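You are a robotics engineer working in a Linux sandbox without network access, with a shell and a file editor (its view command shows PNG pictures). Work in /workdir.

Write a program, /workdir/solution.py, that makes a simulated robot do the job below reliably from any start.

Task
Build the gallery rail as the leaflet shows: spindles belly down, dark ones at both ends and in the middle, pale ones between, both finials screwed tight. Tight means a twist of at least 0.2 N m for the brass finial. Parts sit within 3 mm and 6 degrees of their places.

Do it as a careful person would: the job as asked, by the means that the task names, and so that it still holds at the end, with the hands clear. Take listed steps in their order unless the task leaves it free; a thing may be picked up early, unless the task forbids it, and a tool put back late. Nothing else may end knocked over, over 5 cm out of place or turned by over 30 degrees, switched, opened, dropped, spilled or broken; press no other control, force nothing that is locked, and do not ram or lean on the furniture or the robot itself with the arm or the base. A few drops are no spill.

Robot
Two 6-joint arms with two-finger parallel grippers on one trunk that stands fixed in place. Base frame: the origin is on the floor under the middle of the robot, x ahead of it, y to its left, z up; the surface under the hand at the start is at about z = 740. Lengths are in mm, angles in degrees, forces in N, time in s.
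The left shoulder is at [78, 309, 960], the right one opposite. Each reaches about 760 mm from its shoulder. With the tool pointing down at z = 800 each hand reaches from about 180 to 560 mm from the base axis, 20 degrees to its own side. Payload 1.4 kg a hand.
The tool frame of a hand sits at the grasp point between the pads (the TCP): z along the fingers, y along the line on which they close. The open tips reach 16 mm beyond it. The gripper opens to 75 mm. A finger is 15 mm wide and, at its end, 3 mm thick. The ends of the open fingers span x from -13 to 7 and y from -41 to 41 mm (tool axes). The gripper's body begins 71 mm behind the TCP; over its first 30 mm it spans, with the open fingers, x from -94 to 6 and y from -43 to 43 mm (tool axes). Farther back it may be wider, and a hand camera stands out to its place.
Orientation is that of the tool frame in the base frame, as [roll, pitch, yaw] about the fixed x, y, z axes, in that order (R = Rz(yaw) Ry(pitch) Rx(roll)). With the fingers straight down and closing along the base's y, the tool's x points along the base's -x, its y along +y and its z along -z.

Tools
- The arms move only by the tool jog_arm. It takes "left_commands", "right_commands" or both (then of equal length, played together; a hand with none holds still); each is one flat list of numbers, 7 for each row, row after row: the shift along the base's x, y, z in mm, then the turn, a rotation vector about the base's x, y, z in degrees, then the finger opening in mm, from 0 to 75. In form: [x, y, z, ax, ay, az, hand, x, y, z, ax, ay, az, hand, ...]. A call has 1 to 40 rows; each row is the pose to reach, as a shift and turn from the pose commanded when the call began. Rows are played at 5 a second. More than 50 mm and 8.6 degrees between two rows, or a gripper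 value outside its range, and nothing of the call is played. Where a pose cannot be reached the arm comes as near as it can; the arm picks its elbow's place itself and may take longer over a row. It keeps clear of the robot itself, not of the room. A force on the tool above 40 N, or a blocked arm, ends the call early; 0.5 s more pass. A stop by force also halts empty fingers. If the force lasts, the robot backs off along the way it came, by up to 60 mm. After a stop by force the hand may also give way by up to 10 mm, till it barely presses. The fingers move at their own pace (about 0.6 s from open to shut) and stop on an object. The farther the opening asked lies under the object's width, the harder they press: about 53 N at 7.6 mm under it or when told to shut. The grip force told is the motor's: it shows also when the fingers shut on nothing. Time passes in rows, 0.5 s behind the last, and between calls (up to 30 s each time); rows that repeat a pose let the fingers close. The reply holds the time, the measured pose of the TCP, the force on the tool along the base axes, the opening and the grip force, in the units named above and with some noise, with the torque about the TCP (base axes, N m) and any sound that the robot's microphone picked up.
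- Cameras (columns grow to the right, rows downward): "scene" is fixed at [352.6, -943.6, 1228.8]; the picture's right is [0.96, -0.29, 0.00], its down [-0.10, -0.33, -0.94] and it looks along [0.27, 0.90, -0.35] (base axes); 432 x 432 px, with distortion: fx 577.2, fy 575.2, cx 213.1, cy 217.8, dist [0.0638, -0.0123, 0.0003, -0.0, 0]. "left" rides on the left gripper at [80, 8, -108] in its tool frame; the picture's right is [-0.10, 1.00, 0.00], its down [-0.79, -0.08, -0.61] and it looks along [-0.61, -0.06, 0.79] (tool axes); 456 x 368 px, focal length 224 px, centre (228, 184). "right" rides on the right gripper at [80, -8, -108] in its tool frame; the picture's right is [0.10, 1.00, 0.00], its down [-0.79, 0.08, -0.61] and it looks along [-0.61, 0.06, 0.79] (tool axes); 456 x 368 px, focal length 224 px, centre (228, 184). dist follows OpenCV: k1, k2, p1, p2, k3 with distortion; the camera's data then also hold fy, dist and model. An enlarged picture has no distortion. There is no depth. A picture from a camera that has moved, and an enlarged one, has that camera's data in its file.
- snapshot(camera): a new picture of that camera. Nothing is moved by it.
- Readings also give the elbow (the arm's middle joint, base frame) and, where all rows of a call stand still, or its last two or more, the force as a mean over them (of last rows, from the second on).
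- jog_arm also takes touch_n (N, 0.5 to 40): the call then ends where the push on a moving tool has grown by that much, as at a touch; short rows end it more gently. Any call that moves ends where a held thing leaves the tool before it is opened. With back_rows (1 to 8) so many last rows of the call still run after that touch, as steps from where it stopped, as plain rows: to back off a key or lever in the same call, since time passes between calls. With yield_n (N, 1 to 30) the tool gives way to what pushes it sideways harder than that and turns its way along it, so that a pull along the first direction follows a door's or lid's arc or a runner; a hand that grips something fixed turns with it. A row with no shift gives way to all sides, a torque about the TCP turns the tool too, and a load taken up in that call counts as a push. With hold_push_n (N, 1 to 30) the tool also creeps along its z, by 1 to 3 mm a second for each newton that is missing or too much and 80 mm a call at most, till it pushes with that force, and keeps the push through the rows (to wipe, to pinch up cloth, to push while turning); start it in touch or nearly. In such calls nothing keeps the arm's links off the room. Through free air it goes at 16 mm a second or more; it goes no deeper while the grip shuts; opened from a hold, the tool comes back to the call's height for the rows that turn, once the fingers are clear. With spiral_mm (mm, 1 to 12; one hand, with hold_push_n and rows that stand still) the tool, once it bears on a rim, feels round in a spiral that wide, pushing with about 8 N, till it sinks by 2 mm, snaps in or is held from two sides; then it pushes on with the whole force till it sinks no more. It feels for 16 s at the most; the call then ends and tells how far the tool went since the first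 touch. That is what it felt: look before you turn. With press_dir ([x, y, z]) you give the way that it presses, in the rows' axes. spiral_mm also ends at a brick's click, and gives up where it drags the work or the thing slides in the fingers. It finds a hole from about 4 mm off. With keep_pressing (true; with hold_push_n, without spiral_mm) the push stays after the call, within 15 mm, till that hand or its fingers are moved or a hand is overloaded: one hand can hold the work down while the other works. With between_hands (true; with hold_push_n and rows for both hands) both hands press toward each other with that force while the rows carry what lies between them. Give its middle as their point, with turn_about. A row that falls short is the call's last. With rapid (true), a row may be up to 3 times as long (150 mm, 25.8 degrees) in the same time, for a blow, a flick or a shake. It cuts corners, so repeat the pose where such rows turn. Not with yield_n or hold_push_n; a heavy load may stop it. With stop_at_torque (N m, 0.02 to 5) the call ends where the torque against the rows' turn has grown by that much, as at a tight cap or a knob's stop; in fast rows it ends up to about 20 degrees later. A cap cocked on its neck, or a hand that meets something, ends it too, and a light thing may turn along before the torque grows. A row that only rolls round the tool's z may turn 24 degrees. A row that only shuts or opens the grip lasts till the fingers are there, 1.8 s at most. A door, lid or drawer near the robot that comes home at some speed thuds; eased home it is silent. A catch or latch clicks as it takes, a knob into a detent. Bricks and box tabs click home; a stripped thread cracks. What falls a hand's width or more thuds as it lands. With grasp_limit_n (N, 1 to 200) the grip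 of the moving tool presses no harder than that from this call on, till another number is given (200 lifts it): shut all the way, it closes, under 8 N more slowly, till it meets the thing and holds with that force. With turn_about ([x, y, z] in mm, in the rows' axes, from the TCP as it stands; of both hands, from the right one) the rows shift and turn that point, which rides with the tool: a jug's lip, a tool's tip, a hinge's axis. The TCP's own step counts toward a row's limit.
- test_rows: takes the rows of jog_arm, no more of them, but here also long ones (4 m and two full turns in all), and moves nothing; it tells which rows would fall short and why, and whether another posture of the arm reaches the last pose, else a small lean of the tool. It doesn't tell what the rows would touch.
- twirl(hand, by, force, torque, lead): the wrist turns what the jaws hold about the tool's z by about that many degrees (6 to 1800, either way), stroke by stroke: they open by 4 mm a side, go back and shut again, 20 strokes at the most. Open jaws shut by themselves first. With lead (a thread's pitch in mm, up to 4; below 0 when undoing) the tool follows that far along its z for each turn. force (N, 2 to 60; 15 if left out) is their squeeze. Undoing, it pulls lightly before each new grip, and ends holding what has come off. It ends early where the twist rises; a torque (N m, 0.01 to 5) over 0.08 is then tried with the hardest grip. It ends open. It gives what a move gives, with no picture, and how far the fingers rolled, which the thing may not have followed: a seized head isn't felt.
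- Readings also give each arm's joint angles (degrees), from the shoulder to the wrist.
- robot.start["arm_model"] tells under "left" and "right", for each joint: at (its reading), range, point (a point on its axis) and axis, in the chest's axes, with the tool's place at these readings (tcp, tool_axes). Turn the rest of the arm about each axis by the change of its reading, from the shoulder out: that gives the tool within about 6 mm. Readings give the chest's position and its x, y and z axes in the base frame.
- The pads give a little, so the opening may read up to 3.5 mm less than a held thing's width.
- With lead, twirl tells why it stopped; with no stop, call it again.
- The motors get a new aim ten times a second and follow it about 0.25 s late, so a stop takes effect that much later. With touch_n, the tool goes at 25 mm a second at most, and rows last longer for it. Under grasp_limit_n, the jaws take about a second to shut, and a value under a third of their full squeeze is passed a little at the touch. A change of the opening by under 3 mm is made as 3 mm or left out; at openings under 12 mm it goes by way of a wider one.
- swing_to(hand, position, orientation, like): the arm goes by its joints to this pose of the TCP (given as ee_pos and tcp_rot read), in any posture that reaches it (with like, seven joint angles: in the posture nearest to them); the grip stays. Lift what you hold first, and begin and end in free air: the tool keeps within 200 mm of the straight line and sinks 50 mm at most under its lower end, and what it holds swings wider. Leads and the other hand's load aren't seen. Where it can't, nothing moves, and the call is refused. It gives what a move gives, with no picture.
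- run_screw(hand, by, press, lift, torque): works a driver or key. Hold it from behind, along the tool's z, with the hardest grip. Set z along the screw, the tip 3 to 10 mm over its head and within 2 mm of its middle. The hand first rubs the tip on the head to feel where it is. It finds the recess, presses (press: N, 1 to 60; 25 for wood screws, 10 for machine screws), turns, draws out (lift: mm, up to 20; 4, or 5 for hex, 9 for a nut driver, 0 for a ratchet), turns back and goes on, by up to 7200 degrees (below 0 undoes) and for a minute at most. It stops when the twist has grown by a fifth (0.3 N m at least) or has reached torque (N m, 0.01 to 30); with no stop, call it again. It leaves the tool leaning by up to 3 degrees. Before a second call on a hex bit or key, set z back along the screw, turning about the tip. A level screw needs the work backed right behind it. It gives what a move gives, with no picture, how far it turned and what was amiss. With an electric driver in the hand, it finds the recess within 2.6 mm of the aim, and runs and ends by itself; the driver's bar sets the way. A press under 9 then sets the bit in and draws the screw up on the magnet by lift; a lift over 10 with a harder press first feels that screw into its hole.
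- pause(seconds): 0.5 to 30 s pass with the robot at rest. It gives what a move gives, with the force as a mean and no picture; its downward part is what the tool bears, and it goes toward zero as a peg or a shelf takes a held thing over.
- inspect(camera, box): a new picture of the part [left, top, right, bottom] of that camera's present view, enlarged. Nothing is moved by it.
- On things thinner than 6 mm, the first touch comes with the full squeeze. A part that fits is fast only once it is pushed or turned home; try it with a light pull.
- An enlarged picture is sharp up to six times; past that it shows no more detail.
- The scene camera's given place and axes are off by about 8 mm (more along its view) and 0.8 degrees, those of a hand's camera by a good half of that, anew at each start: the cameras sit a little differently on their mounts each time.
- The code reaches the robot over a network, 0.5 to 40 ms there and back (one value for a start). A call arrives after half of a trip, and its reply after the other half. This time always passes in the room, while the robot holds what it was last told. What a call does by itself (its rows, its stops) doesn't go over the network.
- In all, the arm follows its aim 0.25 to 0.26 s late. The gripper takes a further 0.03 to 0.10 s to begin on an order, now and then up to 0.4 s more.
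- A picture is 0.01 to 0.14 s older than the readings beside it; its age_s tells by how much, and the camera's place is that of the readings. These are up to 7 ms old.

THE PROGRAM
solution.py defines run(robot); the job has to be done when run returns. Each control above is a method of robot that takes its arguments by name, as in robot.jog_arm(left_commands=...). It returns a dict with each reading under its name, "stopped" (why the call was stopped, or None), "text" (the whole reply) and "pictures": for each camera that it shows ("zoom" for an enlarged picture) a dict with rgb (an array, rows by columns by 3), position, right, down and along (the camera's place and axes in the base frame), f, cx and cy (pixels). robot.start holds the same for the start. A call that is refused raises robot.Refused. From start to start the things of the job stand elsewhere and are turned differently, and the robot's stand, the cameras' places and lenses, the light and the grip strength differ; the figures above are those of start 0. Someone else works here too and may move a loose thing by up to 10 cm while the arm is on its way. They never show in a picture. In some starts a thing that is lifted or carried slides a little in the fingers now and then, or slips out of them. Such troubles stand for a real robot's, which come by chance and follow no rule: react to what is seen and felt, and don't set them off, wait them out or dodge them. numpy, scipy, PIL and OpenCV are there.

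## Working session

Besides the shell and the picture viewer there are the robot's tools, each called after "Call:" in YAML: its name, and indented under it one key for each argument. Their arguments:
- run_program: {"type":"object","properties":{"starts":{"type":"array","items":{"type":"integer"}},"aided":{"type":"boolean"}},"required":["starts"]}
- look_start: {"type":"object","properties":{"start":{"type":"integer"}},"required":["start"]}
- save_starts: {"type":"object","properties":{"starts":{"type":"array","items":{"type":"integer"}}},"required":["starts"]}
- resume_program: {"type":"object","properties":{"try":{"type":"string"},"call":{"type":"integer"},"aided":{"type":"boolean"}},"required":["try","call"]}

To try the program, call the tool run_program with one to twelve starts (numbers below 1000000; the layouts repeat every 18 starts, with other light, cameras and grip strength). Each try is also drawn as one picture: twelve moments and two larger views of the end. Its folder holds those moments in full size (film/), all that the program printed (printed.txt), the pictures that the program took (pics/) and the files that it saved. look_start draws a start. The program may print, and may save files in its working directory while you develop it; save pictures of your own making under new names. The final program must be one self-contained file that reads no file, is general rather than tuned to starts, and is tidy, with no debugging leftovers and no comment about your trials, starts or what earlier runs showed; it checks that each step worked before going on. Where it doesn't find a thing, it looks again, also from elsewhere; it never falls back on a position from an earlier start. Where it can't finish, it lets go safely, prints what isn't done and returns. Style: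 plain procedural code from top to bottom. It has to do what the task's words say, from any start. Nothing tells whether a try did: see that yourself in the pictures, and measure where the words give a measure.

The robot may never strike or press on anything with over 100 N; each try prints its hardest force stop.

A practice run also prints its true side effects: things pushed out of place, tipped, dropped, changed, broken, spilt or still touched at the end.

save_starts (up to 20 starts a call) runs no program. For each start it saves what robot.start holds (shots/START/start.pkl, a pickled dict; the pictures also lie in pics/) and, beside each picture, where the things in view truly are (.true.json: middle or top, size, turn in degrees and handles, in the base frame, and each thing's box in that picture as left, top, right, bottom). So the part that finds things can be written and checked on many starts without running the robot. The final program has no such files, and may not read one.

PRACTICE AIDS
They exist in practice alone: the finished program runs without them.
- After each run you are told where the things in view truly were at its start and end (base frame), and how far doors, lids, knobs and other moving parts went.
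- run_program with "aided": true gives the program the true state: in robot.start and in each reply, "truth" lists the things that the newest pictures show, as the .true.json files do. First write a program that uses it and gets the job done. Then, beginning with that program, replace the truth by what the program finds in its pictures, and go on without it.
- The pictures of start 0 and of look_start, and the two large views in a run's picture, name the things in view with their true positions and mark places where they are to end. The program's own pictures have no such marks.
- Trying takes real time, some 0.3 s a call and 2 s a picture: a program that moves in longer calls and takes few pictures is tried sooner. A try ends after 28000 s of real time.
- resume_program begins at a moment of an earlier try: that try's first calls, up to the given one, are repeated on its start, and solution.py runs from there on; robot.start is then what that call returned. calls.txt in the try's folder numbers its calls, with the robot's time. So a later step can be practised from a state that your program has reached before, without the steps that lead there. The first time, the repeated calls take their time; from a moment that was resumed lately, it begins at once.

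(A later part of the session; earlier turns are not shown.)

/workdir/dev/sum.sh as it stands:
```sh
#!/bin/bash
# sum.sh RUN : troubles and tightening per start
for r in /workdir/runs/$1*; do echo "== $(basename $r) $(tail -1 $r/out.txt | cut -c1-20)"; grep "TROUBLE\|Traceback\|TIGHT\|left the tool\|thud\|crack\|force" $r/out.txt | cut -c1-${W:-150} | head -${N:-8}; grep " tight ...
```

Call:
run_program:
  starts: [37,41,44,48,51,52]

```text
start 37: the program ran to its end; ended at 1537 s after 1271 calls; force stops 0; side effects: none; picture: runs/036_start37/film.png
truly, at the start (base frame, mm): bottom rail middle [528.0, 9.0, 798.0], turned -82.0 degrees; top rail middle [410.0, 25.0, 747.0], turned -95.0 degrees; end post middle [407.0, 294.0, 775.0], turned 152.0 degrees; end post middle [622.0, -198.0, 775.0], turned -121.0 degrees; dark spindle middle [526.0, 349.0, 797.0], turned -94.0 degrees; pale spindle middle [570.0, 346.0, 797.0], turned -94.0 degrees; pale spindle middle [482.0, -292.0, 797.0], turned -89.0 degrees; dark spindle middle [438.0, -293.0, 797.0], turned -89.0 degrees; dark spindle middle [614.0, 343.0, 797.0], turned -94.0 degrees; pale spindle middle [394.0, -294.0, 797.0], turned -89.0 degrees; pale spindle middle [658.0, 340.0, 797.0], turned -94.0 degrees; dark spindle middle [526.0, -292.0, 797.0], turned -89.0 degrees; brass finial middle [444.0, 372.0, 753.0], turned 116.0 degrees; brass finial middle [539.0, -417.0, 753.0], turned 56.0 degrees; spindle block middle [460.0, -293.0, 751.0], turned -89.0 degrees; spindle block middle [592.0, 345.0, 751.0], turned -94.0 degrees
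truly, at the end (base frame, mm): bottom rail middle [427.0, 21.0, 798.0], turned -89.0 degrees; top rail middle [427.0, 20.0, 837.0], turned -89.0 degrees; end post middle [425.0, 236.0, 795.0], turned 145.0 degrees; end post middle [430.0, -193.0, 795.0], turned -120.0 degrees; dark spindle middle [425.0, 188.0, 795.0], turned -108.0 degrees; pale spindle middle [426.0, 140.0, 795.0], turned -121.0 degrees; pale spindle middle [428.0, -51.0, 795.0], turned -57.0 degrees; dark spindle middle [430.0, -146.0, 795.0], turned -68.0 degrees; dark spindle middle [427.0, 45.0, 795.0], turned -123.0 degrees; pale spindle middle [429.0, -99.0, 795.0], turned -56.0 degrees; pale spindle middle [426.0, 93.0, 795.0], turned -123.0 degrees; dark spindle middle [428.0, -3.0, 795.0], turned -58.0 degrees; brass finial middle [424.0, 236.0, 861.0], turned 179.0 degrees; brass finial middle [431.0, -194.0, 861.0], turned 43.0 degrees; spindle block middle [458.0, -293.0, 751.0], turned -89.0 degrees; spindle block middle [588.0, 344.0, 751.0], turned -94.0 degrees
Looking again: the left hand missed a finial.
The gallery rail is built, and both finials are tight.

start 41: the program ran to its end; ended at 1562 s after 1411 calls; force stops 1, the hardest at 45 N; side effects: gallery finial0 is still touched; gallery spindle1 does not stay where it was left; gallery spindle0 does not stay where it was left; gallery spindle4 does not stay where it was left; gallery post0 does not stay where it was left; gallery finial0 does not stay where it was left; picture: runs/036_start41/film.png
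truly, at the start (base frame, mm): bottom rail middle [636.0, 22.0, 798.0], turned -93.0 degrees; top rail middle [445.0, 35.0, 747.0], turned -83.0 degrees; end post middle [523.0, 159.0, 775.0], turned 108.0 degrees; end post middle [524.0, -44.0, 775.0], turned -75.0 degrees; dark spindle middle [448.0, 346.0, 797.0], turned -98.0 degrees; pale spindle middle [492.0, 341.0, 797.0], turned -98.0 degrees; pale spindle middle [549.0, -269.0, 797.0], turned -89.0 degrees; dark spindle middle [505.0, -270.0, 797.0], turned -89.0 degrees; dark spindle middle [536.0, 335.0, 797.0], turned -98.0 degrees; pale spindle middle [461.0, -272.0, 797.0], turned -89.0 degrees; pale spindle middle [579.0, 329.0, 797.0], turned -98.0 degrees; dark spindle middle [593.0, -268.0, 797.0], turned -89.0 degrees; brass finial middle [442.0, 410.0, 753.0], turned 179.0 degrees; brass finial middle [400.0, -296.0, 757.0], turned -62.0 degrees; spindle block middle [514.0, 338.0, 751.0], turned -98.0 degrees; spindle block middle [527.0, -270.0, 751.0], turned -89.0 degrees
truly, at the end (base frame, mm): bottom rail middle [502.0, 166.0, 800.0], turned 1.0 degrees; top rail middle [503.0, 166.0, 839.0], turned 1.0 degrees; end post middle [286.0, 162.0, 799.0], turned -153.0 degrees; end post middle [718.0, 172.0, 796.0], turned -13.0 degrees; dark spindle middle [335.0, 162.0, 798.0], turned -31.0 degrees; pale spindle middle [382.0, 163.0, 798.0], turned -32.0 degrees; pale spindle middle [574.0, 168.0, 796.0], turned 58.0 degrees; dark spindle middle [669.0, 171.0, 796.0], turned 35.0 degrees; dark spindle middle [478.0, 166.0, 797.0], turned -32.0 degrees; pale spindle middle [621.0, 170.0, 796.0], turned 35.0 degrees; pale spindle middle [430.0, 165.0, 798.0], turned -33.0 degrees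; dark spindle middle [526.0, 167.0, 797.0], turned 42.0 degrees; brass finial middle [287.0, 160.0, 871.0], turned -32.0 degrees; brass finial middle [391.0, -298.0, 757.0], turned -42.0 degrees; spindle block middle [533.0, -303.0, 751.0], turned -68.0 degrees; spindle block middle [511.0, 338.0, 751.0], turned -98.0 degrees
Looking again: the place for a finial can't be made out.
Looking again: the bottom rail is missing.
Looking again: the bottom rail is missing.
Looking again: the bottom rail is missing.
Looking again: the bottom rail is missing.
Looking again: the bottom rail is missing.
Looking again: the bottom rail is missing.
Looking again: the bottom rail is missing.
Looking again: the bottom rail is missing.
Looking again: the bottom rail is missing.
The hands aren't clear: the arm met something on its way.
Not done: 2 finial(s) not set.

start 44: the program ran to its end; ended at 1522 s after 1253 calls; force stops 0; side effects: none; picture: runs/036_start44/film.png
truly, at the start (base frame, mm): bottom rail middle [546.0, 29.0, 798.0], turned -85.0 degrees; top rail middle [432.0, -1.0, 747.0], turned -95.0 degrees; end post middle [533.0, 372.0, 775.0], turned 49.0 degrees; end post middle [673.0, -270.0, 775.0], turned 128.0 degrees; dark spindle middle [464.0, 310.0, 797.0], turned -90.0 degrees; pale spindle middle [508.0, 310.0, 797.0], turned -90.0 degrees; pale spindle middle [535.0, -337.0, 797.0], turned -89.0 degrees; dark spindle middle [491.0, -337.0, 797.0], turned -89.0 degrees; dark spindle middle [552.0, 310.0, 797.0], turned -90.0 degrees; pale spindle middle [447.0, -338.0, 797.0], turned -89.0 degrees; pale spindle middle [596.0, 310.0, 797.0], turned -90.0 degrees; dark spindle middle [579.0, -336.0, 797.0], turned -89.0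 degrees; brass finial middle [466.0, 404.0, 753.0], turned 62.0 degrees; brass finial middle [506.0, -417.0, 753.0], turned -61.0 degrees; spindle block middle [530.0, 310.0, 751.0], turned -90.0 degrees; spindle block middle [513.0, -337.0, 751.0], turned -89.0 degrees
truly, at the end (base frame, mm): bottom rail middle [444.0, -35.0, 798.0], turned -91.0 degrees; top rail middle [444.0, -36.0, 837.0], turned -91.0 degrees; end post middle [447.0, 180.0, 795.0], turned 3.0 degrees; end post middle [442.0, -250.0, 795.0], turned 110.0 degrees; dark spindle middle [446.0, 132.0, 795.0], turned -104.0 degrees; pale spindle middle [445.0, 84.0, 795.0], turned -136.0 degrees; pale spindle middle [443.0, -107.0, 795.0], turned -59.0 degrees; dark spindle middle [442.0, -202.0, 795.0], turned -79.0 degrees; dark spindle middle [444.0, -11.0, 795.0], turned -121.0 degrees; pale spindle middle [443.0, -155.0, 795.0], turned -75.0 degrees; pale spindle middle [445.0, 36.0, 795.0], turned -118.0 degrees; dark spindle middle [444.0, -59.0, 795.0], turned -57.0 degrees; brass finial middle [447.0, 180.0, 861.0], turned 36.0 degrees; brass finial middle [441.0, -250.0, 861.0], turned 15.0 degrees; spindle block middle [512.0, -337.0, 751.0], turned -89.0 degrees; spindle block middle [529.0, 310.0, 751.0], turned -90.0 degrees
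The gallery rail is built, and both finials are tight.

start 48: the program ran to its end; ended at 1679 s after 1476 calls; force stops 0; side effects: none; picture: runs/036_start48/film.png
truly, at the start (base frame, mm): bottom rail middle [550.0, 41.0, 798.0], turned -103.0 degrees; top rail middle [414.0, 46.0, 747.0], turned -96.0 degrees; end post middle [684.0, 492.0, 775.0], turned 108.0 degrees; end post middle [585.0, -269.0, 775.0], turned -6.0 degrees; dark spindle middle [445.0, 361.0, 797.0], turned -83.0 degrees; pale spindle middle [489.0, 367.0, 797.0], turned -83.0 degrees; pale spindle middle [479.0, -248.0, 797.0], turned -84.0 degrees; dark spindle middle [435.0, -253.0, 797.0], turned -84.0 degrees; dark spindle middle [532.0, 373.0, 797.0], turned -83.0 degrees; pale spindle middle [391.0, -258.0, 797.0], turned -84.0 degrees; pale spindle middle [576.0, 378.0, 797.0], turned -83.0 degrees; dark spindle middle [522.0, -243.0, 797.0], turned -84.0 degrees; brass finial middle [485.0, 486.0, 757.0], turned -98.0 degrees; brass finial middle [597.0, -371.0, 757.0], turned -121.0 degrees; spindle block middle [511.0, 370.0, 751.0], turned -83.0 degrees; spindle block middle [457.0, -250.0, 751.0], turned -84.0 degrees
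truly, at the end (base frame, mm): bottom rail middle [437.0, 74.0, 798.0], turned -89.0 degrees; top rail middle [437.0, 73.0, 837.0], turned -89.0 degrees; end post middle [434.0, 289.0, 795.0], turned 93.0 degrees; end post middle [441.0, -140.0, 795.0], turned -6.0 degrees; dark spindle middle [434.0, 241.0, 795.0], turned -112.0 degrees; pale spindle middle [435.0, 193.0, 795.0], turned -112.0 degrees; dark spindle middle [440.0, -93.0, 795.0], turned -54.0 degrees; dark spindle middle [437.0, 98.0, 795.0], turned -126.0 degrees; pale spindle middle [440.0, -46.0, 795.0], turned -53.0 degrees; pale spindle middle [436.0, 145.0, 795.0], turned -113.0 degrees; brass finial middle [433.0, 289.0, 861.0], turned 109.0 degrees; brass finial middle [442.0, -141.0, 861.0], turned 120.0 degrees; spindle block middle [509.0, 370.0, 751.0], turned -83.0 degrees; spindle block middle [456.0, -250.0, 751.0], turned -83.0 degrees
Looking again: a finial doesn't go in.
The gallery rail is built, and both finials are tight.

start 51: the program ran to its end; ended at 1347 s after 1161 calls; force stops 0; side effects: none; picture: runs/036_start51/film.png
truly, at the start (base frame, mm): bottom rail middle [569.0, -10.0, 798.0], turned -94.0 degrees; top rail middle [475.0, -13.0, 747.0], turned -85.0 degrees; end post middle [661.0, 477.0, 775.0], turned 175.0 degrees; end post middle [737.0, -379.0, 775.0], turned -160.0 degrees; dark spindle middle [379.0, 285.0, 797.0], turned -76.0 degrees; pale spindle middle [422.0, 295.0, 797.0], turned -76.0 degrees; pale spindle middle [501.0, -322.0, 797.0], turned -97.0 degrees; dark spindle middle [457.0, -316.0, 797.0], turned -97.0 degrees; dark spindle middle [464.0, 306.0, 797.0], turned -76.0 degrees; pale spindle middle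 [413.0, -311.0, 797.0], turned -97.0 degrees; pale spindle middle [507.0, 317.0, 797.0], turned -76.0 degrees; dark spindle middle [544.0, -327.0, 797.0], turned -97.0 degrees; brass finial middle [520.0, 391.0, 757.0], turned -59.0 degrees; brass finial middle [518.0, -405.0, 757.0], turned -85.0 degrees; spindle block middle [443.0, 301.0, 751.0], turned -76.0 degrees; spindle block middle [479.0, -319.0, 751.0], turned -97.0 degrees
truly, at the end (base frame, mm): bottom rail middle [428.0, -12.0, 798.0], turned -89.0 degrees; top rail middle [428.0, -13.0, 837.0], turned -89.0 degrees; end post middle [425.0, 203.0, 795.0], turned 145.0 degrees; end post middle [430.0, -227.0, 795.0], turned -144.0 degrees; dark spindle middle [425.0, 155.0, 795.0], turned -91.0 degrees; pale spindle middle [426.0, 107.0, 795.0], turned -105.0 degrees; pale spindle middle [429.0, -84.0, 795.0], turned -66.0 degrees; dark spindle middle [430.0, -180.0, 795.0], turned -81.0 degrees; pale spindle middle [430.0, -132.0, 795.0], turned -66.0 degrees; pale spindle middle [427.0, 59.0, 795.0], turned -105.0 degrees; brass finial middle [424.0, 203.0, 861.0], turned 151.0 degrees; brass finial middle [431.0, -227.0, 861.0], turned 139.0 degrees; spindle block middle [441.0, 300.0, 751.0], turned -76.0 degrees; spindle block middle [477.0, -319.0, 751.0], turned -97.0 degrees
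The gallery rail is built, and both finials are tight.

start 52: the program ran to its end; ended at 1705 s after 1454 calls; force stops 0; side effects: none; picture: runs/036_start52/film.png
truly, at the start (base frame, mm): bottom rail middle [570.0, -35.0, 798.0], turned 96.0 degrees; top rail middle [402.0, -31.0, 747.0], turned -92.0 degrees; end post middle [668.0, 71.0, 775.0], turned 106.0 degrees; end post middle [710.0, -394.0, 775.0], turned 21.0 degrees; dark spindle middle [443.0, 258.0, 797.0], turned -82.0 degrees; pale spindle middle [487.0, 264.0, 797.0], turned -82.0 degrees; pale spindle middle [488.0, -367.0, 797.0], turned -80.0 degrees; dark spindle middle [445.0, -375.0, 797.0], turned -80.0 degrees; dark spindle middle [530.0, 270.0, 797.0], turned -82.0 degrees; pale spindle middle [401.0, -383.0, 797.0], turned -80.0 degrees; pale spindle middle [574.0, 276.0, 797.0], turned -82.0 degrees; dark spindle middle [531.0, -359.0, 797.0], turned -80.0 degrees; brass finial middle [458.0, 371.0, 757.0], turned -69.0 degrees; brass finial middle [395.0, -464.0, 753.0], turned -75.0 degrees; spindle block middle [508.0, 267.0, 751.0], turned -82.0 degrees; spindle block middle [466.0, -371.0, 751.0], turned -80.0 degrees
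truly, at the end (base frame, mm): bottom rail middle [429.0, -48.0, 798.0], turned 90.0 degrees; top rail middle [429.0, -49.0, 837.0], turned -90.0 degrees; end post middle [428.0, 167.0, 795.0], turned 106.0 degrees; end post middle [431.0, -263.0, 795.0], turned 51.0 degrees; dark spindle middle [428.0, 119.0, 795.0], turned -99.0 degrees; pale spindle middle [429.0, 72.0, 795.0], turned -101.0 degrees; pale spindle middle [430.0, -120.0, 795.0], turned -33.0 degrees; dark spindle middle [430.0, -215.0, 795.0], turned -49.0 degrees; dark spindle middle [429.0, -24.0, 795.0], turned -112.0 degrees; pale spindle middle [430.0, -168.0, 795.0], turned -50.0 degrees; pale spindle middle [428.0, 24.0, 795.0], turned -125.0 degrees; dark spindle middle [429.0, -72.0, 795.0], turned -34.0 degrees; brass finial middle [428.0, 167.0, 861.0], turned 151.0 degrees; brass finial middle [578.0, -284.0, 753.0], turned -120.0 degrees; spindle block middle [465.0, -371.0, 751.0], turned -80.0 degrees; spindle block middle [506.0, 267.0, 751.0], turned -82.0 degrees
Looking again: a finial doesn't stand in its seat.
Looking again: a finial can't be gripped where it is.
Looking again: a finial can't be gripped where it is.
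Looking again: a finial can't be gripped where it is.
Looking again: a finial can't be gripped where it is.
Looking again: a finial can't be gripped where it is.
Looking again: a finial can't be gripped where it is.
Looking again: a finial can't be gripped where it is.
Looking again: a finial can't be gripped where it is.
Looking again: a finial can't be gripped where it is.
Not done: 1 finial(s) not set.
```

```bash
cd /workdir && wc -l src/*.py && dev/sum.sh 036
```

```text
    85 src/00_head.py
   136 src/10_geom.py
   241 src/20_edges.py
   178 src/30_motion.py
   292 src/40_calib.py
   287 src/50_find.py
   203 src/60_plan.py
   360 src/70_skills.py
    87 src/75_top.py
   100 src/80_screw.py
    91 src/90_main.py
  2060 total
== 036_start37 [ 1532 c1269 v202]  
[  743 c796 v152] TROUBLE the left hand missed a finial @ take < bring < fit_part < build < run
[ 1142 c1044 v190] TIGHT turns 6.29
[ 1530 c1267 v202] TIGHT turns 6.48
   tighten n=12: 0.21 0.31 0.27 0.32 0.31 0.36
   tighten n=26: 0.33 0.28 0.29 0.31 0.34 0.54
== 036_start41 [ 1562 c1411 v418] T
[  958 c950 v166] TROUBLE the place for a finial can't be made out @ sight < set_in < fit_part < build < run < run
[ 1029 c1003 v194] TROUBLE the bottom rail is missing @ build < run < run < <module> < _run_code < _run_module_as_main
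[ 1094 c1053 v222] TROUBLE the bottom rail is missing @ build < run < run < <module> < _run_code < _run_module_as_main
[ 1162 c1105 v250] TROUBLE the bottom rail is missing @ build < run < run < <module> < _run_code < _run_module_as_main
[ 1227 c1155 v278] TROUBLE the bottom rail is missing @ build < run < run < <module> < _run_code < _run_module_as_main
[ 1290 c1204 v306] TROUBLE the bottom rail is missing @ build < run < run < <module> < _run_code < _run_module_as_main
[ 1358 c1256 v334] TROUBLE the bottom rail is missing @ build < run < run < <module> < _run_code < _run_module_as_main
[ 1420 c1305 v362] TROUBLE the bottom rail is missing @ build < run < run < <module> < _run_code < _run_module_as_main
== 036_start44 [ 1516 c1251 v178]  
[ 1157 c1048 v166] TIGHT turns 6.34
[ 1514 c1249 v178] TIGHT turns 6.41
   tighten n=15: 0.25 0.24 0.23 0.32 0.40 0.39
   tighten n=21: 0.30 0.24 0.29 0.30 0.33 0.35
== 036_start48 [ 1674 c1474 v222]  
[ 1110 c1029 v168] TIGHT turns 6.35
[ 1336 c1272 v186] TROUBLE a finial doesn't go in @ set_in < fit_part < build < run < run < <module>
[ 1672 c1472 v222] TIGHT turns 6.43
   tighten n=17: 0.28 0.25 0.31 0.31 0.31 0.38
   tighten n=4: idle 0.08 0.26 0.45 0.26 0.28
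== 036_start51 [ 1342 c1159 v170]  
[ 1031 c972 v160] TIGHT turns 6.35
[ 1340 c1157 v170] TIGHT turns 6.44
   tighten n=17: 0.28 0.27 0.31 0.31 0.32 0.36
   tighten n=22: 0.23 0.38 0.26 0.31 0.34 0.34
== 036_start52 [ 1701 c1452 v420]  
[ 1043 c966 v160] TIGHT turns 6.33
[ 1094 c1019 v166]    < jog_arm None heard: thud
[ 1100 c1023 v168] TROUBLE a finial doesn't stand in its seat @ fit_part < build < run < run < <module> < _run_code
[ 1156 c1074 v196] TROUBLE a finial can't be gripped where it is @ bring < fit_part < build < run < run < <module>
[ 1223 c1121 v224] TROUBLE a finial can't be gripped where it is @ bring < fit_part < build < run < run < <module>
[ 1290 c1168 v252] TROUBLE a finial can't be gripped where it is @ bring < fit_part < build < run < run < <module>
[ 1358 c1215 v280] TROUBLE a finial can't be gripped where it is @ bring < fit_part < build < run < run < <module>
[ 1426 c1262 v308] TROUBLE a finial can't be gripped where it is @ bring < fit_part < build < run < run < <module>
   tighten n=17: 0.23 0.26 0.30 0.30 0.32 0.37
```

```bash
cd /workdir && cat src/00_head.py src/10_geom.py src/30_motion.py
```

```text
"""Builds the gallery rail: posts, spindles, top rail and finials, in the leaflet's order.

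The arms' readings are off by some degrees, so each arm is first calibrated on the holes of the
two rails. All parts are then found, gripped and set in by fitting their outlines to pictures
from the hand cameras. Lengths are in mm, angles in degrees; a pose is (position, rotation).
"""
import itertools

import cv2
import numpy as np
from scipy import ndimage
from scipy.spatial.transform import Rotation

# ---------------------------------------------------------------- the kit and the robot

TABLE = 740.0
RAIL_LENGTH = 470.0
PITCH = 430.0 / 9
ROD_AT = 215.0
SOCKETS = (np.arange(8) - 3.5) * PITCH
DARK, PALE = "red", "tan"
PATTERN = [DARK, PALE, PALE, DARK, DARK, PALE, PALE, DARK]
BLOCK_SLOTS = (np.arange(4) - 1.5) * 44.0
TENON = 12.0
RAILS = ("bottom", "top")
# Length, width and height of the boards, and the places and radii of their holes.
BOARD = {"bottom": (RAIL_LENGTH, 50.0, 20.0), "top": (RAIL_LENGTH, 32.0, 14.0), "block": (180.0, 56.0, 22.0)}
HOLES = {"bottom": [(s, 4.3) for s in SOCKETS],
         "top": [(-ROD_AT, 3.5)] + [(s, 4.3) for s in SOCKETS] + [(ROD_AT, 3.5)],
         "block": []}
# Turned parts as (height, radius) from the lower end up.
PROFILE = {
    "spindle": [(0, 2.2), (2, 4), (12, 4), (12, 8), (20, 8), (23.5, 5.2), (33, 8.9), (36, 8.9), (56, 4.7), (61.3, 4.6),
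                (63.5, 6.7), (64.7, 6.7), (67, 4.7), (70, 7), (82, 7), (82, 4), (92, 4), (94, 2.2)],
    "post": [(0, 12), (16, 12), (22, 9.5), (27, 12), (43, 12), (48, 9.5), (54, 12), (70, 12)],
    "finial": [(0, 8.5), (12.5, 8.5), (16.8, 12.5), (27, 12.5), (35, 2.5)],
    "rod": [(0, 2.9), (95, 2.9)]}
# A post with its rod standing out of it.
PROFILE["stem"] = PROFILE["post"] + [(70, 2.9), (95, 2.9)]

# At what height a part is gripped, and its radius there.
GRIP_AT = {"spindle": 77.0, "post": 56.0, "finial": 23.0, "rod": 62.0}
GRIP_RADIUS = {"spindle": 7.0, "post": 12.0, "finial": 13.0, "rod": 3.0, "top": 16.0}
# The bottom rail is worked on at this distance, where a hand can stand upright over its rods.
WORK_X = 435.0
RAILS_APART = 95.0
# Kind, colour and number of all things, in the order in which they are looked for.
KIT = [("bottom", "red", 1), ("top", "red", 1), ("block", "tan", 2), ("spindle", DARK, 4), ("spindle", PALE, 4),
       ("post", "red", 2), ("finial", "brass", 2)]
# Where the parts belong: kind, colour, place along the bottom rail, height over the table, and how deep they go in.
SEATS = ([("post", "red", side * ROD_AT, 20.0, 95.0) for side in (1, -1)]
         + [("spindle", colour, place, 8.0, TENON) for colour, place in zip(PATTERN, SOCKETS)]
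         + [("top", "red", 0.0, 90.0, 25.0)]
         + [("finial", "brass", side * ROD_AT, 110.0, 5.0) for side in (1, -1)])
# A finial that is set on its rod is this many turns from home.
FINIAL_TURNS = 6.0
# The twist that is aimed at, and the least that will do where the pads slide first, in N m.
TWIST, LEAST_TWIST = 0.32, 0.24
# The part of the table that is searched, in cells, and the share of an outline that proves a thing.
CELL = 3.0
PLAN = np.array(np.meshgrid(np.arange(170, 880, CELL), np.arange(-640, 640, CELL), indexing="ij"))
GOOD_FIT = 0.45

HANDS = ("left", "right")
SIDE = {"left": 1, "right": -1}
OTHER = {"left": "right", "right": "left"}
JOINTS = [0, 1, 3, 4, 5, 6]
LINK_MASS = [1.47, 0.98, 0.47, 0.4, 0.7]
# Half the backlash of the first joint and of the wrist's middle joint.
BASE_PLAY, WRIST_PLAY = 0.07, 0.12
# A finger's outline as (tool z, thickness, reach toward the tool's -x).
FINGER = [(15.5, 2.9, 4), (6, 4.6, 11), (-12, 7.6, 20), (-30, 15, 36), (-48, 23, 62), (-62, 23, 94)]
# The gripper's body, the wrist and the camera, as boxes (low corner, high corner) in the tool's frame.
HAND_BOXES = np.array([[[-94, -62, -105], [8, 62, -62]], [[-94, -50, -215], [8, 50, -105]],
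                       [[0, -24, -150], [100, 24, -92]]], float)
# Nothing on the table reaches up to this height.
CLEAR = 868.0
UP = np.array([0.0, 0.0, 1.0])
ZERO = np.zeros(3)


class Trouble(Exception):
    """A step that went wrong."""


# ---------------------------------------------------------------- geometry and kinematics

def turn(vector):
    return cv2.Rodrigues(np.radians(np.asarray(vector, float)))[0]


def turn_vector(rotation):
    return Rotation.from_matrix(rotation).as_rotvec(degrees=True)


def unit(v):
    return v / (np.linalg.norm(v, axis=-1, keepdims=True) + 1e-12)


def yawed(angle):
    return turn([0, 0, angle])


def heading(v):
    return np.degrees(np.arctan2(v[1], v[0]))


def wrap(angle, period=360):
    return (angle + period / 2) % period - period / 2


def tool_rotation(yaw, pitch):
    """Fingers down, then leant forward by pitch, with 'forward' at the heading yaw."""
    return yawed(yaw) @ turn([0, -pitch, 0]) @ np.diag([-1.0, 1.0, -1.0])


def shortest_turn(a, b):
    """The rotation that takes the direction a to the direction b."""
    axis = np.cross(a, b)
    return turn(unit(axis) * np.degrees(np.arctan2(np.linalg.norm(axis), a @ b)))


def compose(a, b):
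    return a[0] + a[1] @ b[0], a[1] @ b[1]


def placed(pose, points):
    return pose[0] + points @ pose[1].T


def inverse(a):
    return -a[1].T @ a[0], a[1].T


def shifted(pose, shift):
    return pose[0] + np.asarray(shift, float), pose[1]


def read_arm(start, hand):
    """The arm's model, its camera's mount and its still unknown errors."""
    model, picture = start["arm_model"][hand], start["pictures"][hand]
    chest = np.array(start["chest position"], float)
    tool = np.array(model["tcp"]) + chest, Rotation.from_matrix(np.array(model["tool_axes"]).T).as_matrix()
    return {"at": np.array(model["at"])[JOINTS], "range": np.array(model["range"])[JOINTS], "tool": tool,
            "points": np.array(model["point"])[JOINTS] + chest, "axes": unit(np.array(model["axis"])[JOINTS]),
            "mount": compose(inverse(tool), picture_pose(picture)), "errors": ERROR_MEAN.copy(), "grey": np.zeros(2),
            "f": picture["f"], "centre": np.array([picture["cx"], picture["cy"]]), "size": np.array(np.shape(picture["rgb"])[1::-1])}


def picture_pose(picture):
    axes = np.array([picture["right"], picture["down"], picture["along"]], float).T
    return np.array(picture["position"], float), Rotation.from_matrix(axes).as_matrix()


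def forward(arm, q):
    """The tool's pose and each joint's point and axis at the joint angles q."""
    shift, rotation, points, axes = ZERO, np.eye(3), [], []
    for point, axis, angle in zip(arm["points"], arm["axes"], q - arm["at"]):
        points.append(shift + rotation @ point)
        axes.append(rotation @ axis)
        step = turn(axis * angle)
        shift, rotation = shift + rotation @ (point - step @ point), rotation @ step
    return compose((shift, rotation), arm["tool"]), np.array(points), np.array(axes)


def solve_joints(arm, pose, q=None):
    """The joint angles for a pose, and how far they fall short of it."""
    q = np.array(arm["at"] if q is None else q, float)
    for _ in range(40):
        (p, rotation), points, axes = forward(arm, q)
        miss = np.r_[pose[0] - p, 3 * turn_vector(pose[1] @ rotation.T)]
        jacobian = np.vstack([np.radians(np.cross(axes, p - points)).T, 3 * axes.T])
        step = np.linalg.solve(jacobian.T @ jacobian + 0.02 * np.eye(6), jacobian.T @ miss)
        new = np.clip(q + step * min(1, 25 / (np.abs(step).max() + 1e-9)), *arm["range"].T)
        if np.abs(new - q).max() < 0.002:
            break
        q = new
    return q, np.linalg.norm(miss)


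# An arm's errors: 6 joint offsets, 4 sags per N m, the base's shift and tilt, the camera's shift and turn.
ERROR_MEAN = np.r_[np.zeros(6), 0.06, 0.05, 0.35, 0.5, np.zeros(11)]
ERROR_SPREAD = np.r_[1, 1.2, 1.2, 3.5, 3, 3, 0.04, 0.06, 0.15, 0.4, 15, 6, 4, 0.3, 0.3, 4, 4, 4, 0.5, 0.5, 0.5]


def gravity_torques(arm, q):
    (_, rotation), points, axes = forward(arm, q)
    centres = np.array([(points[1] + points[2]) / 2, (points[2] + points[3]) / 2, points[3], points[4],
                        points[5] + 50 * rotation[:, 2]])
    weights = np.outer(LINK_MASS, -0.00981 * UP)
    return np.array([np.cross(centres[i - 1:] - points[i], weights[i - 1:]).sum(0) @ axes[i] for i in range(1, 5)])


def joint_errors(arm, q):
    torques = gravity_torques(arm, q)
    return arm["errors"][:6] + np.r_[0, arm["errors"][6:10] * torques, 0] + np.eye(6)[4] * WRIST_PLAY * np.tanh(torques[3] / 0.03)


def base_error(arm):
    tilt = turn(np.r_[arm["errors"][13:15], 0])
    return arm["errors"][10:13] + arm["points"][0] - tilt @ arm["points"][0], tilt


def true_tool(arm, q):
    """Where the tool truly is when its motors read q."""
    return compose(base_error(arm), forward(arm, q + joint_errors(arm, q))[0])


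def true_mount(arm):
    return compose(arm["mount"], (arm["errors"][15:18], turn(arm["errors"][18:21])))


def joints_for(arm, pose, q=None):
    """The motor angles that bring the tool truly to a pose, and their room to the joints' ends."""
    free = dict(arm, range=arm["range"] + [-8, 8])
    q, miss = solve_joints(free, compose(inverse(base_error(arm)), pose), q)
    q = q - joint_errors(arm, q - joint_errors(arm, q))
    low, high = arm["range"].T + [[0, 0, 22, 0, 0, 0], [0, 0, 0, 0, 0, 0]]
    return q, min((q - low).min(), (high - q).min()) if miss < 0.3 else -10 - miss


# ---------------------------------------------------------------- moving and looking

def note(job, reply):
    """Keeps a reply's readings, and follows how far each arm lags in the backlash of its first joint."""
    before = {hand: read_joints(job, hand)[0] for hand in HANDS}
    job["reading"].update(reply)
    for hand in HANDS:
        job["lag"][hand] = np.clip(job["lag"][hand] + before[hand] - read_joints(job, hand)[0], -BASE_PLAY, BASE_PLAY)
    return reply


def read_pose(job, hand):
    return (np.array(job["reading"][hand + "_ee_pos"], float),
            Rotation.from_euler("xyz", job["reading"][hand + "_tcp_rot"], degrees=True).as_matrix())


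def read_joints(job, hand, pose=None):
    rough = np.array(job["reading"][hand + "_joint angles"], float)[JOINTS]
    return solve_joints(job["arm"][hand], pose or read_pose(job, hand), rough)[0]


def link_joints(job, hand, pose=None):
    return read_joints(job, hand, pose) + np.eye(6)[0] * job["lag"][hand]


def here(job, hand):
    """The tool's true pose."""
    return true_tool(job["arm"][hand], link_joints(job, hand))


def gap(job, hand):
    return job["reading"][hand + "_finger_gap"]


def play(job, paths, **options):
    """Plays equally long lists of motor poses, one for each moving hand. Tells why it was stopped."""
    for first in range(0, len(next(iter(paths.values()))), 40):
        rows = {}
        for hand, path in paths.items():
            p, rotation = job["command"][hand]
            rows[hand + "_commands"] = [float(x) for pose in path[first:first + 40] for x in
                                        (*(pose[0] - p), *turn_vector(pose[1] @ rotation.T), job["opening"][hand])]
        reply = note(job, job["robot"].jog_arm(**rows, **options))
        stopped = reply["stopped"] or ("out of reach" if "out of reach" in reply["text"] else None)
        for hand, path in paths.items():
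            job["command"][hand] = read_pose(job, hand) if stopped else path[first:first + 40][-1]
        if stopped:
            return stopped
    return None


def motor_pose(job, hand, pose):
    arm = job["arm"][hand]
    return forward(arm, joints_for(arm, pose, read_joints(job, hand))[0])[0]


def line(job, starts, ends, step):
    """Straight paths for the hands between motor poses; the tools turn as their joints would take them."""
    joints = {hand: [solve_joints(job["arm"][hand], pose, read_joints(job, hand))[0] for pose in (starts[hand], ends[hand])]
              for hand in ends}
    count = int(np.ceil(max(max(np.linalg.norm(ends[hand][0] - starts[hand][0]) / step for hand in ends), 1)))
    while True:
        paths = {}
        for hand, (a, b) in joints.items():
            whole = turn_vector(ends[hand][1] @ starts[hand][1].T)
            wide = np.linalg.norm(whole) > 60 or abs(b[5] - a[5]) > 90
            paths[hand] = [(starts[hand][0] + t * (ends[hand][0] - starts[hand][0]),
                            forward(job["arm"][hand], a + t * (b - a))[0][1] if wide else turn(whole * t) @ starts[hand][1])
                           for t in np.arange(1, count + 1) / count]
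        turns = [np.linalg.norm(turn_vector(b[1] @ a[1].T))
                 for hand, path in paths.items() for a, b in zip([starts[hand]] + path, path)]
        if max(turns) < min(8, 2 + step / 4) or count > 150:
            return paths
        count += 1 + count // 8


def raised(job, hand, path):
    """A path of motor poses with those raised at which the hand or its load would hang too low."""
    arm, q, rows = job["arm"][hand], read_joints(job, hand), []
    for pose in path:
        q = solve_joints(arm, pose, q)[0]
        tool = true_tool(arm, q)
        rows.append(shifted(pose, above(tool, job["load"].get(hand))[0] - tool[0]))
    return rows


def move(job, poses, step=35, hold=0, high=False, **options):
    """Takes the tools in straight lines to true poses, by some mm a row. Tells why it was stopped."""
    paths = line(job, job["command"], {hand: motor_pose(job, hand, pose) for hand, pose in poses.items()}, step)
    if high:
        paths = {hand: raised(job, hand, path[:-1]) + path[-1:] for hand, path in paths.items()}
    return play(job, {hand: path + path[-1:] * hold for hand, path in paths.items()}, **options)


def travel(job, poses, step=35, high=False):
    """A move through free air, with time to settle; what is left of the way after a stop or a lost aim is made up."""
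    for _ in range(3):
        stopped = move(job, poses, step, 1 + int(step / 8), high)
        check_loads(job)
        if stopped and "force" in stopped:
            raise Trouble("the arm met something on its way")
        astray = [hand for hand in poses if np.linalg.norm(read_pose(job, hand)[0] - job["command"][hand][0]) > 16
                  or np.linalg.norm(turn_vector(read_pose(job, hand)[1] @ job["command"][hand][1].T)) > 3.5]
        if not stopped and not astray:
            return
        for hand in astray:
            job["command"][hand] = read_pose(job, hand)


def check_loads(job):
    for hand, (kind, _) in list(job["load"].items()):
        if gap(job, hand) < GRIP_RADIUS[kind] / 2:
            del job["load"][hand]
            job["carried"] = job["carried"] if job["load"] else None
            raise Trouble(f"a {kind} slipped out of the {hand} hand")


def fly(job, poses):
    """Takes the tools up, and over all things to poses."""
    tops = {hand: above(here(job, hand), job["load"].get(hand)) for hand in poses}
    if any(top[0][2] > here(job, hand)[0][2] + 6 for hand, top in tops.items()):
        travel(job, tops, 20)
    travel(job, poses, high=True)


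def set_fingers(job, openings, **options):
    job["opening"].update(openings)
    return play(job, {hand: [job["command"][hand]] * 2 for hand in openings}, **options)


def park_pose(hand):
    return np.array([270.0, SIDE[hand] * 440, 1000]), tool_rotation(SIDE[hand] * 15, 0)


def park(job, hands):
    away = [hand for hand in hands if np.linalg.norm(here(job, hand)[0] - park_pose(hand)[0]) > 25]
    if away:
        fly(job, {hand: park_pose(hand) for hand in away})


def place_view(job, view):
    """Sets a view's true camera and tool poses and its colour cast, as they are known now."""
    arm = job["arm"][view["hand"]]
    view["grey"] = arm["grey"]
    view["tool"] = true_tool(arm, view["q"])
    view["camera"] = compose(view["tool"], true_mount(arm))
    return view


def look(job, hand, box=None):
    """A view from a hand's camera, of the whole picture or of a box in it."""
    if box is None:
        picture = job["robot"].snapshot(camera=hand)["pictures"][hand]
    else:
        picture = job["robot"].inspect(camera=hand, box=[int(round(x)) for x in box])["pictures"]["zoom"]
    tool = compose(picture_pose(picture), inverse(job["arm"][hand]["mount"]))
    return place_view(job, {"hand": hand, "rgb": np.asarray(picture["rgb"]), "f": picture["f"], "gap": gap(job, hand),
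                            "centre": np.array([picture["cx"], picture["cy"]]) - 0.5, "q": link_joints(job, hand, tool)})


def look_at(job, hand, points, margin):
    """An enlarged view that holds the points with some mm round them."""
    arm = job["arm"][hand]
    size = arm["size"]
    pixels, depth = project(dict(arm, camera=compose(here(job, hand), true_mount(arm))), np.atleast_2d(points))
    room = (margin * arm["f"] / np.maximum(depth, 40))[:, None]
    low, high = np.clip((pixels - room).min(0), 0, size), np.clip((pixels + room).max(0), 0, size)
    span = size * np.clip(((high - low) / size).max(), 1 / 6, 1)
    low = np.clip((low + high - span) / 2, 0, size - span)
    return look(job, hand, [*low, *(low + span)])


def look_wide(job, hand):
    """The two quarters of the picture that the gripper leaves free, each enlarged."""
    width, height = job["arm"][hand]["size"]
    return [look(job, hand, [left, 0, left + width / 2, height / 2]) for left in (0, width / 2)]
```

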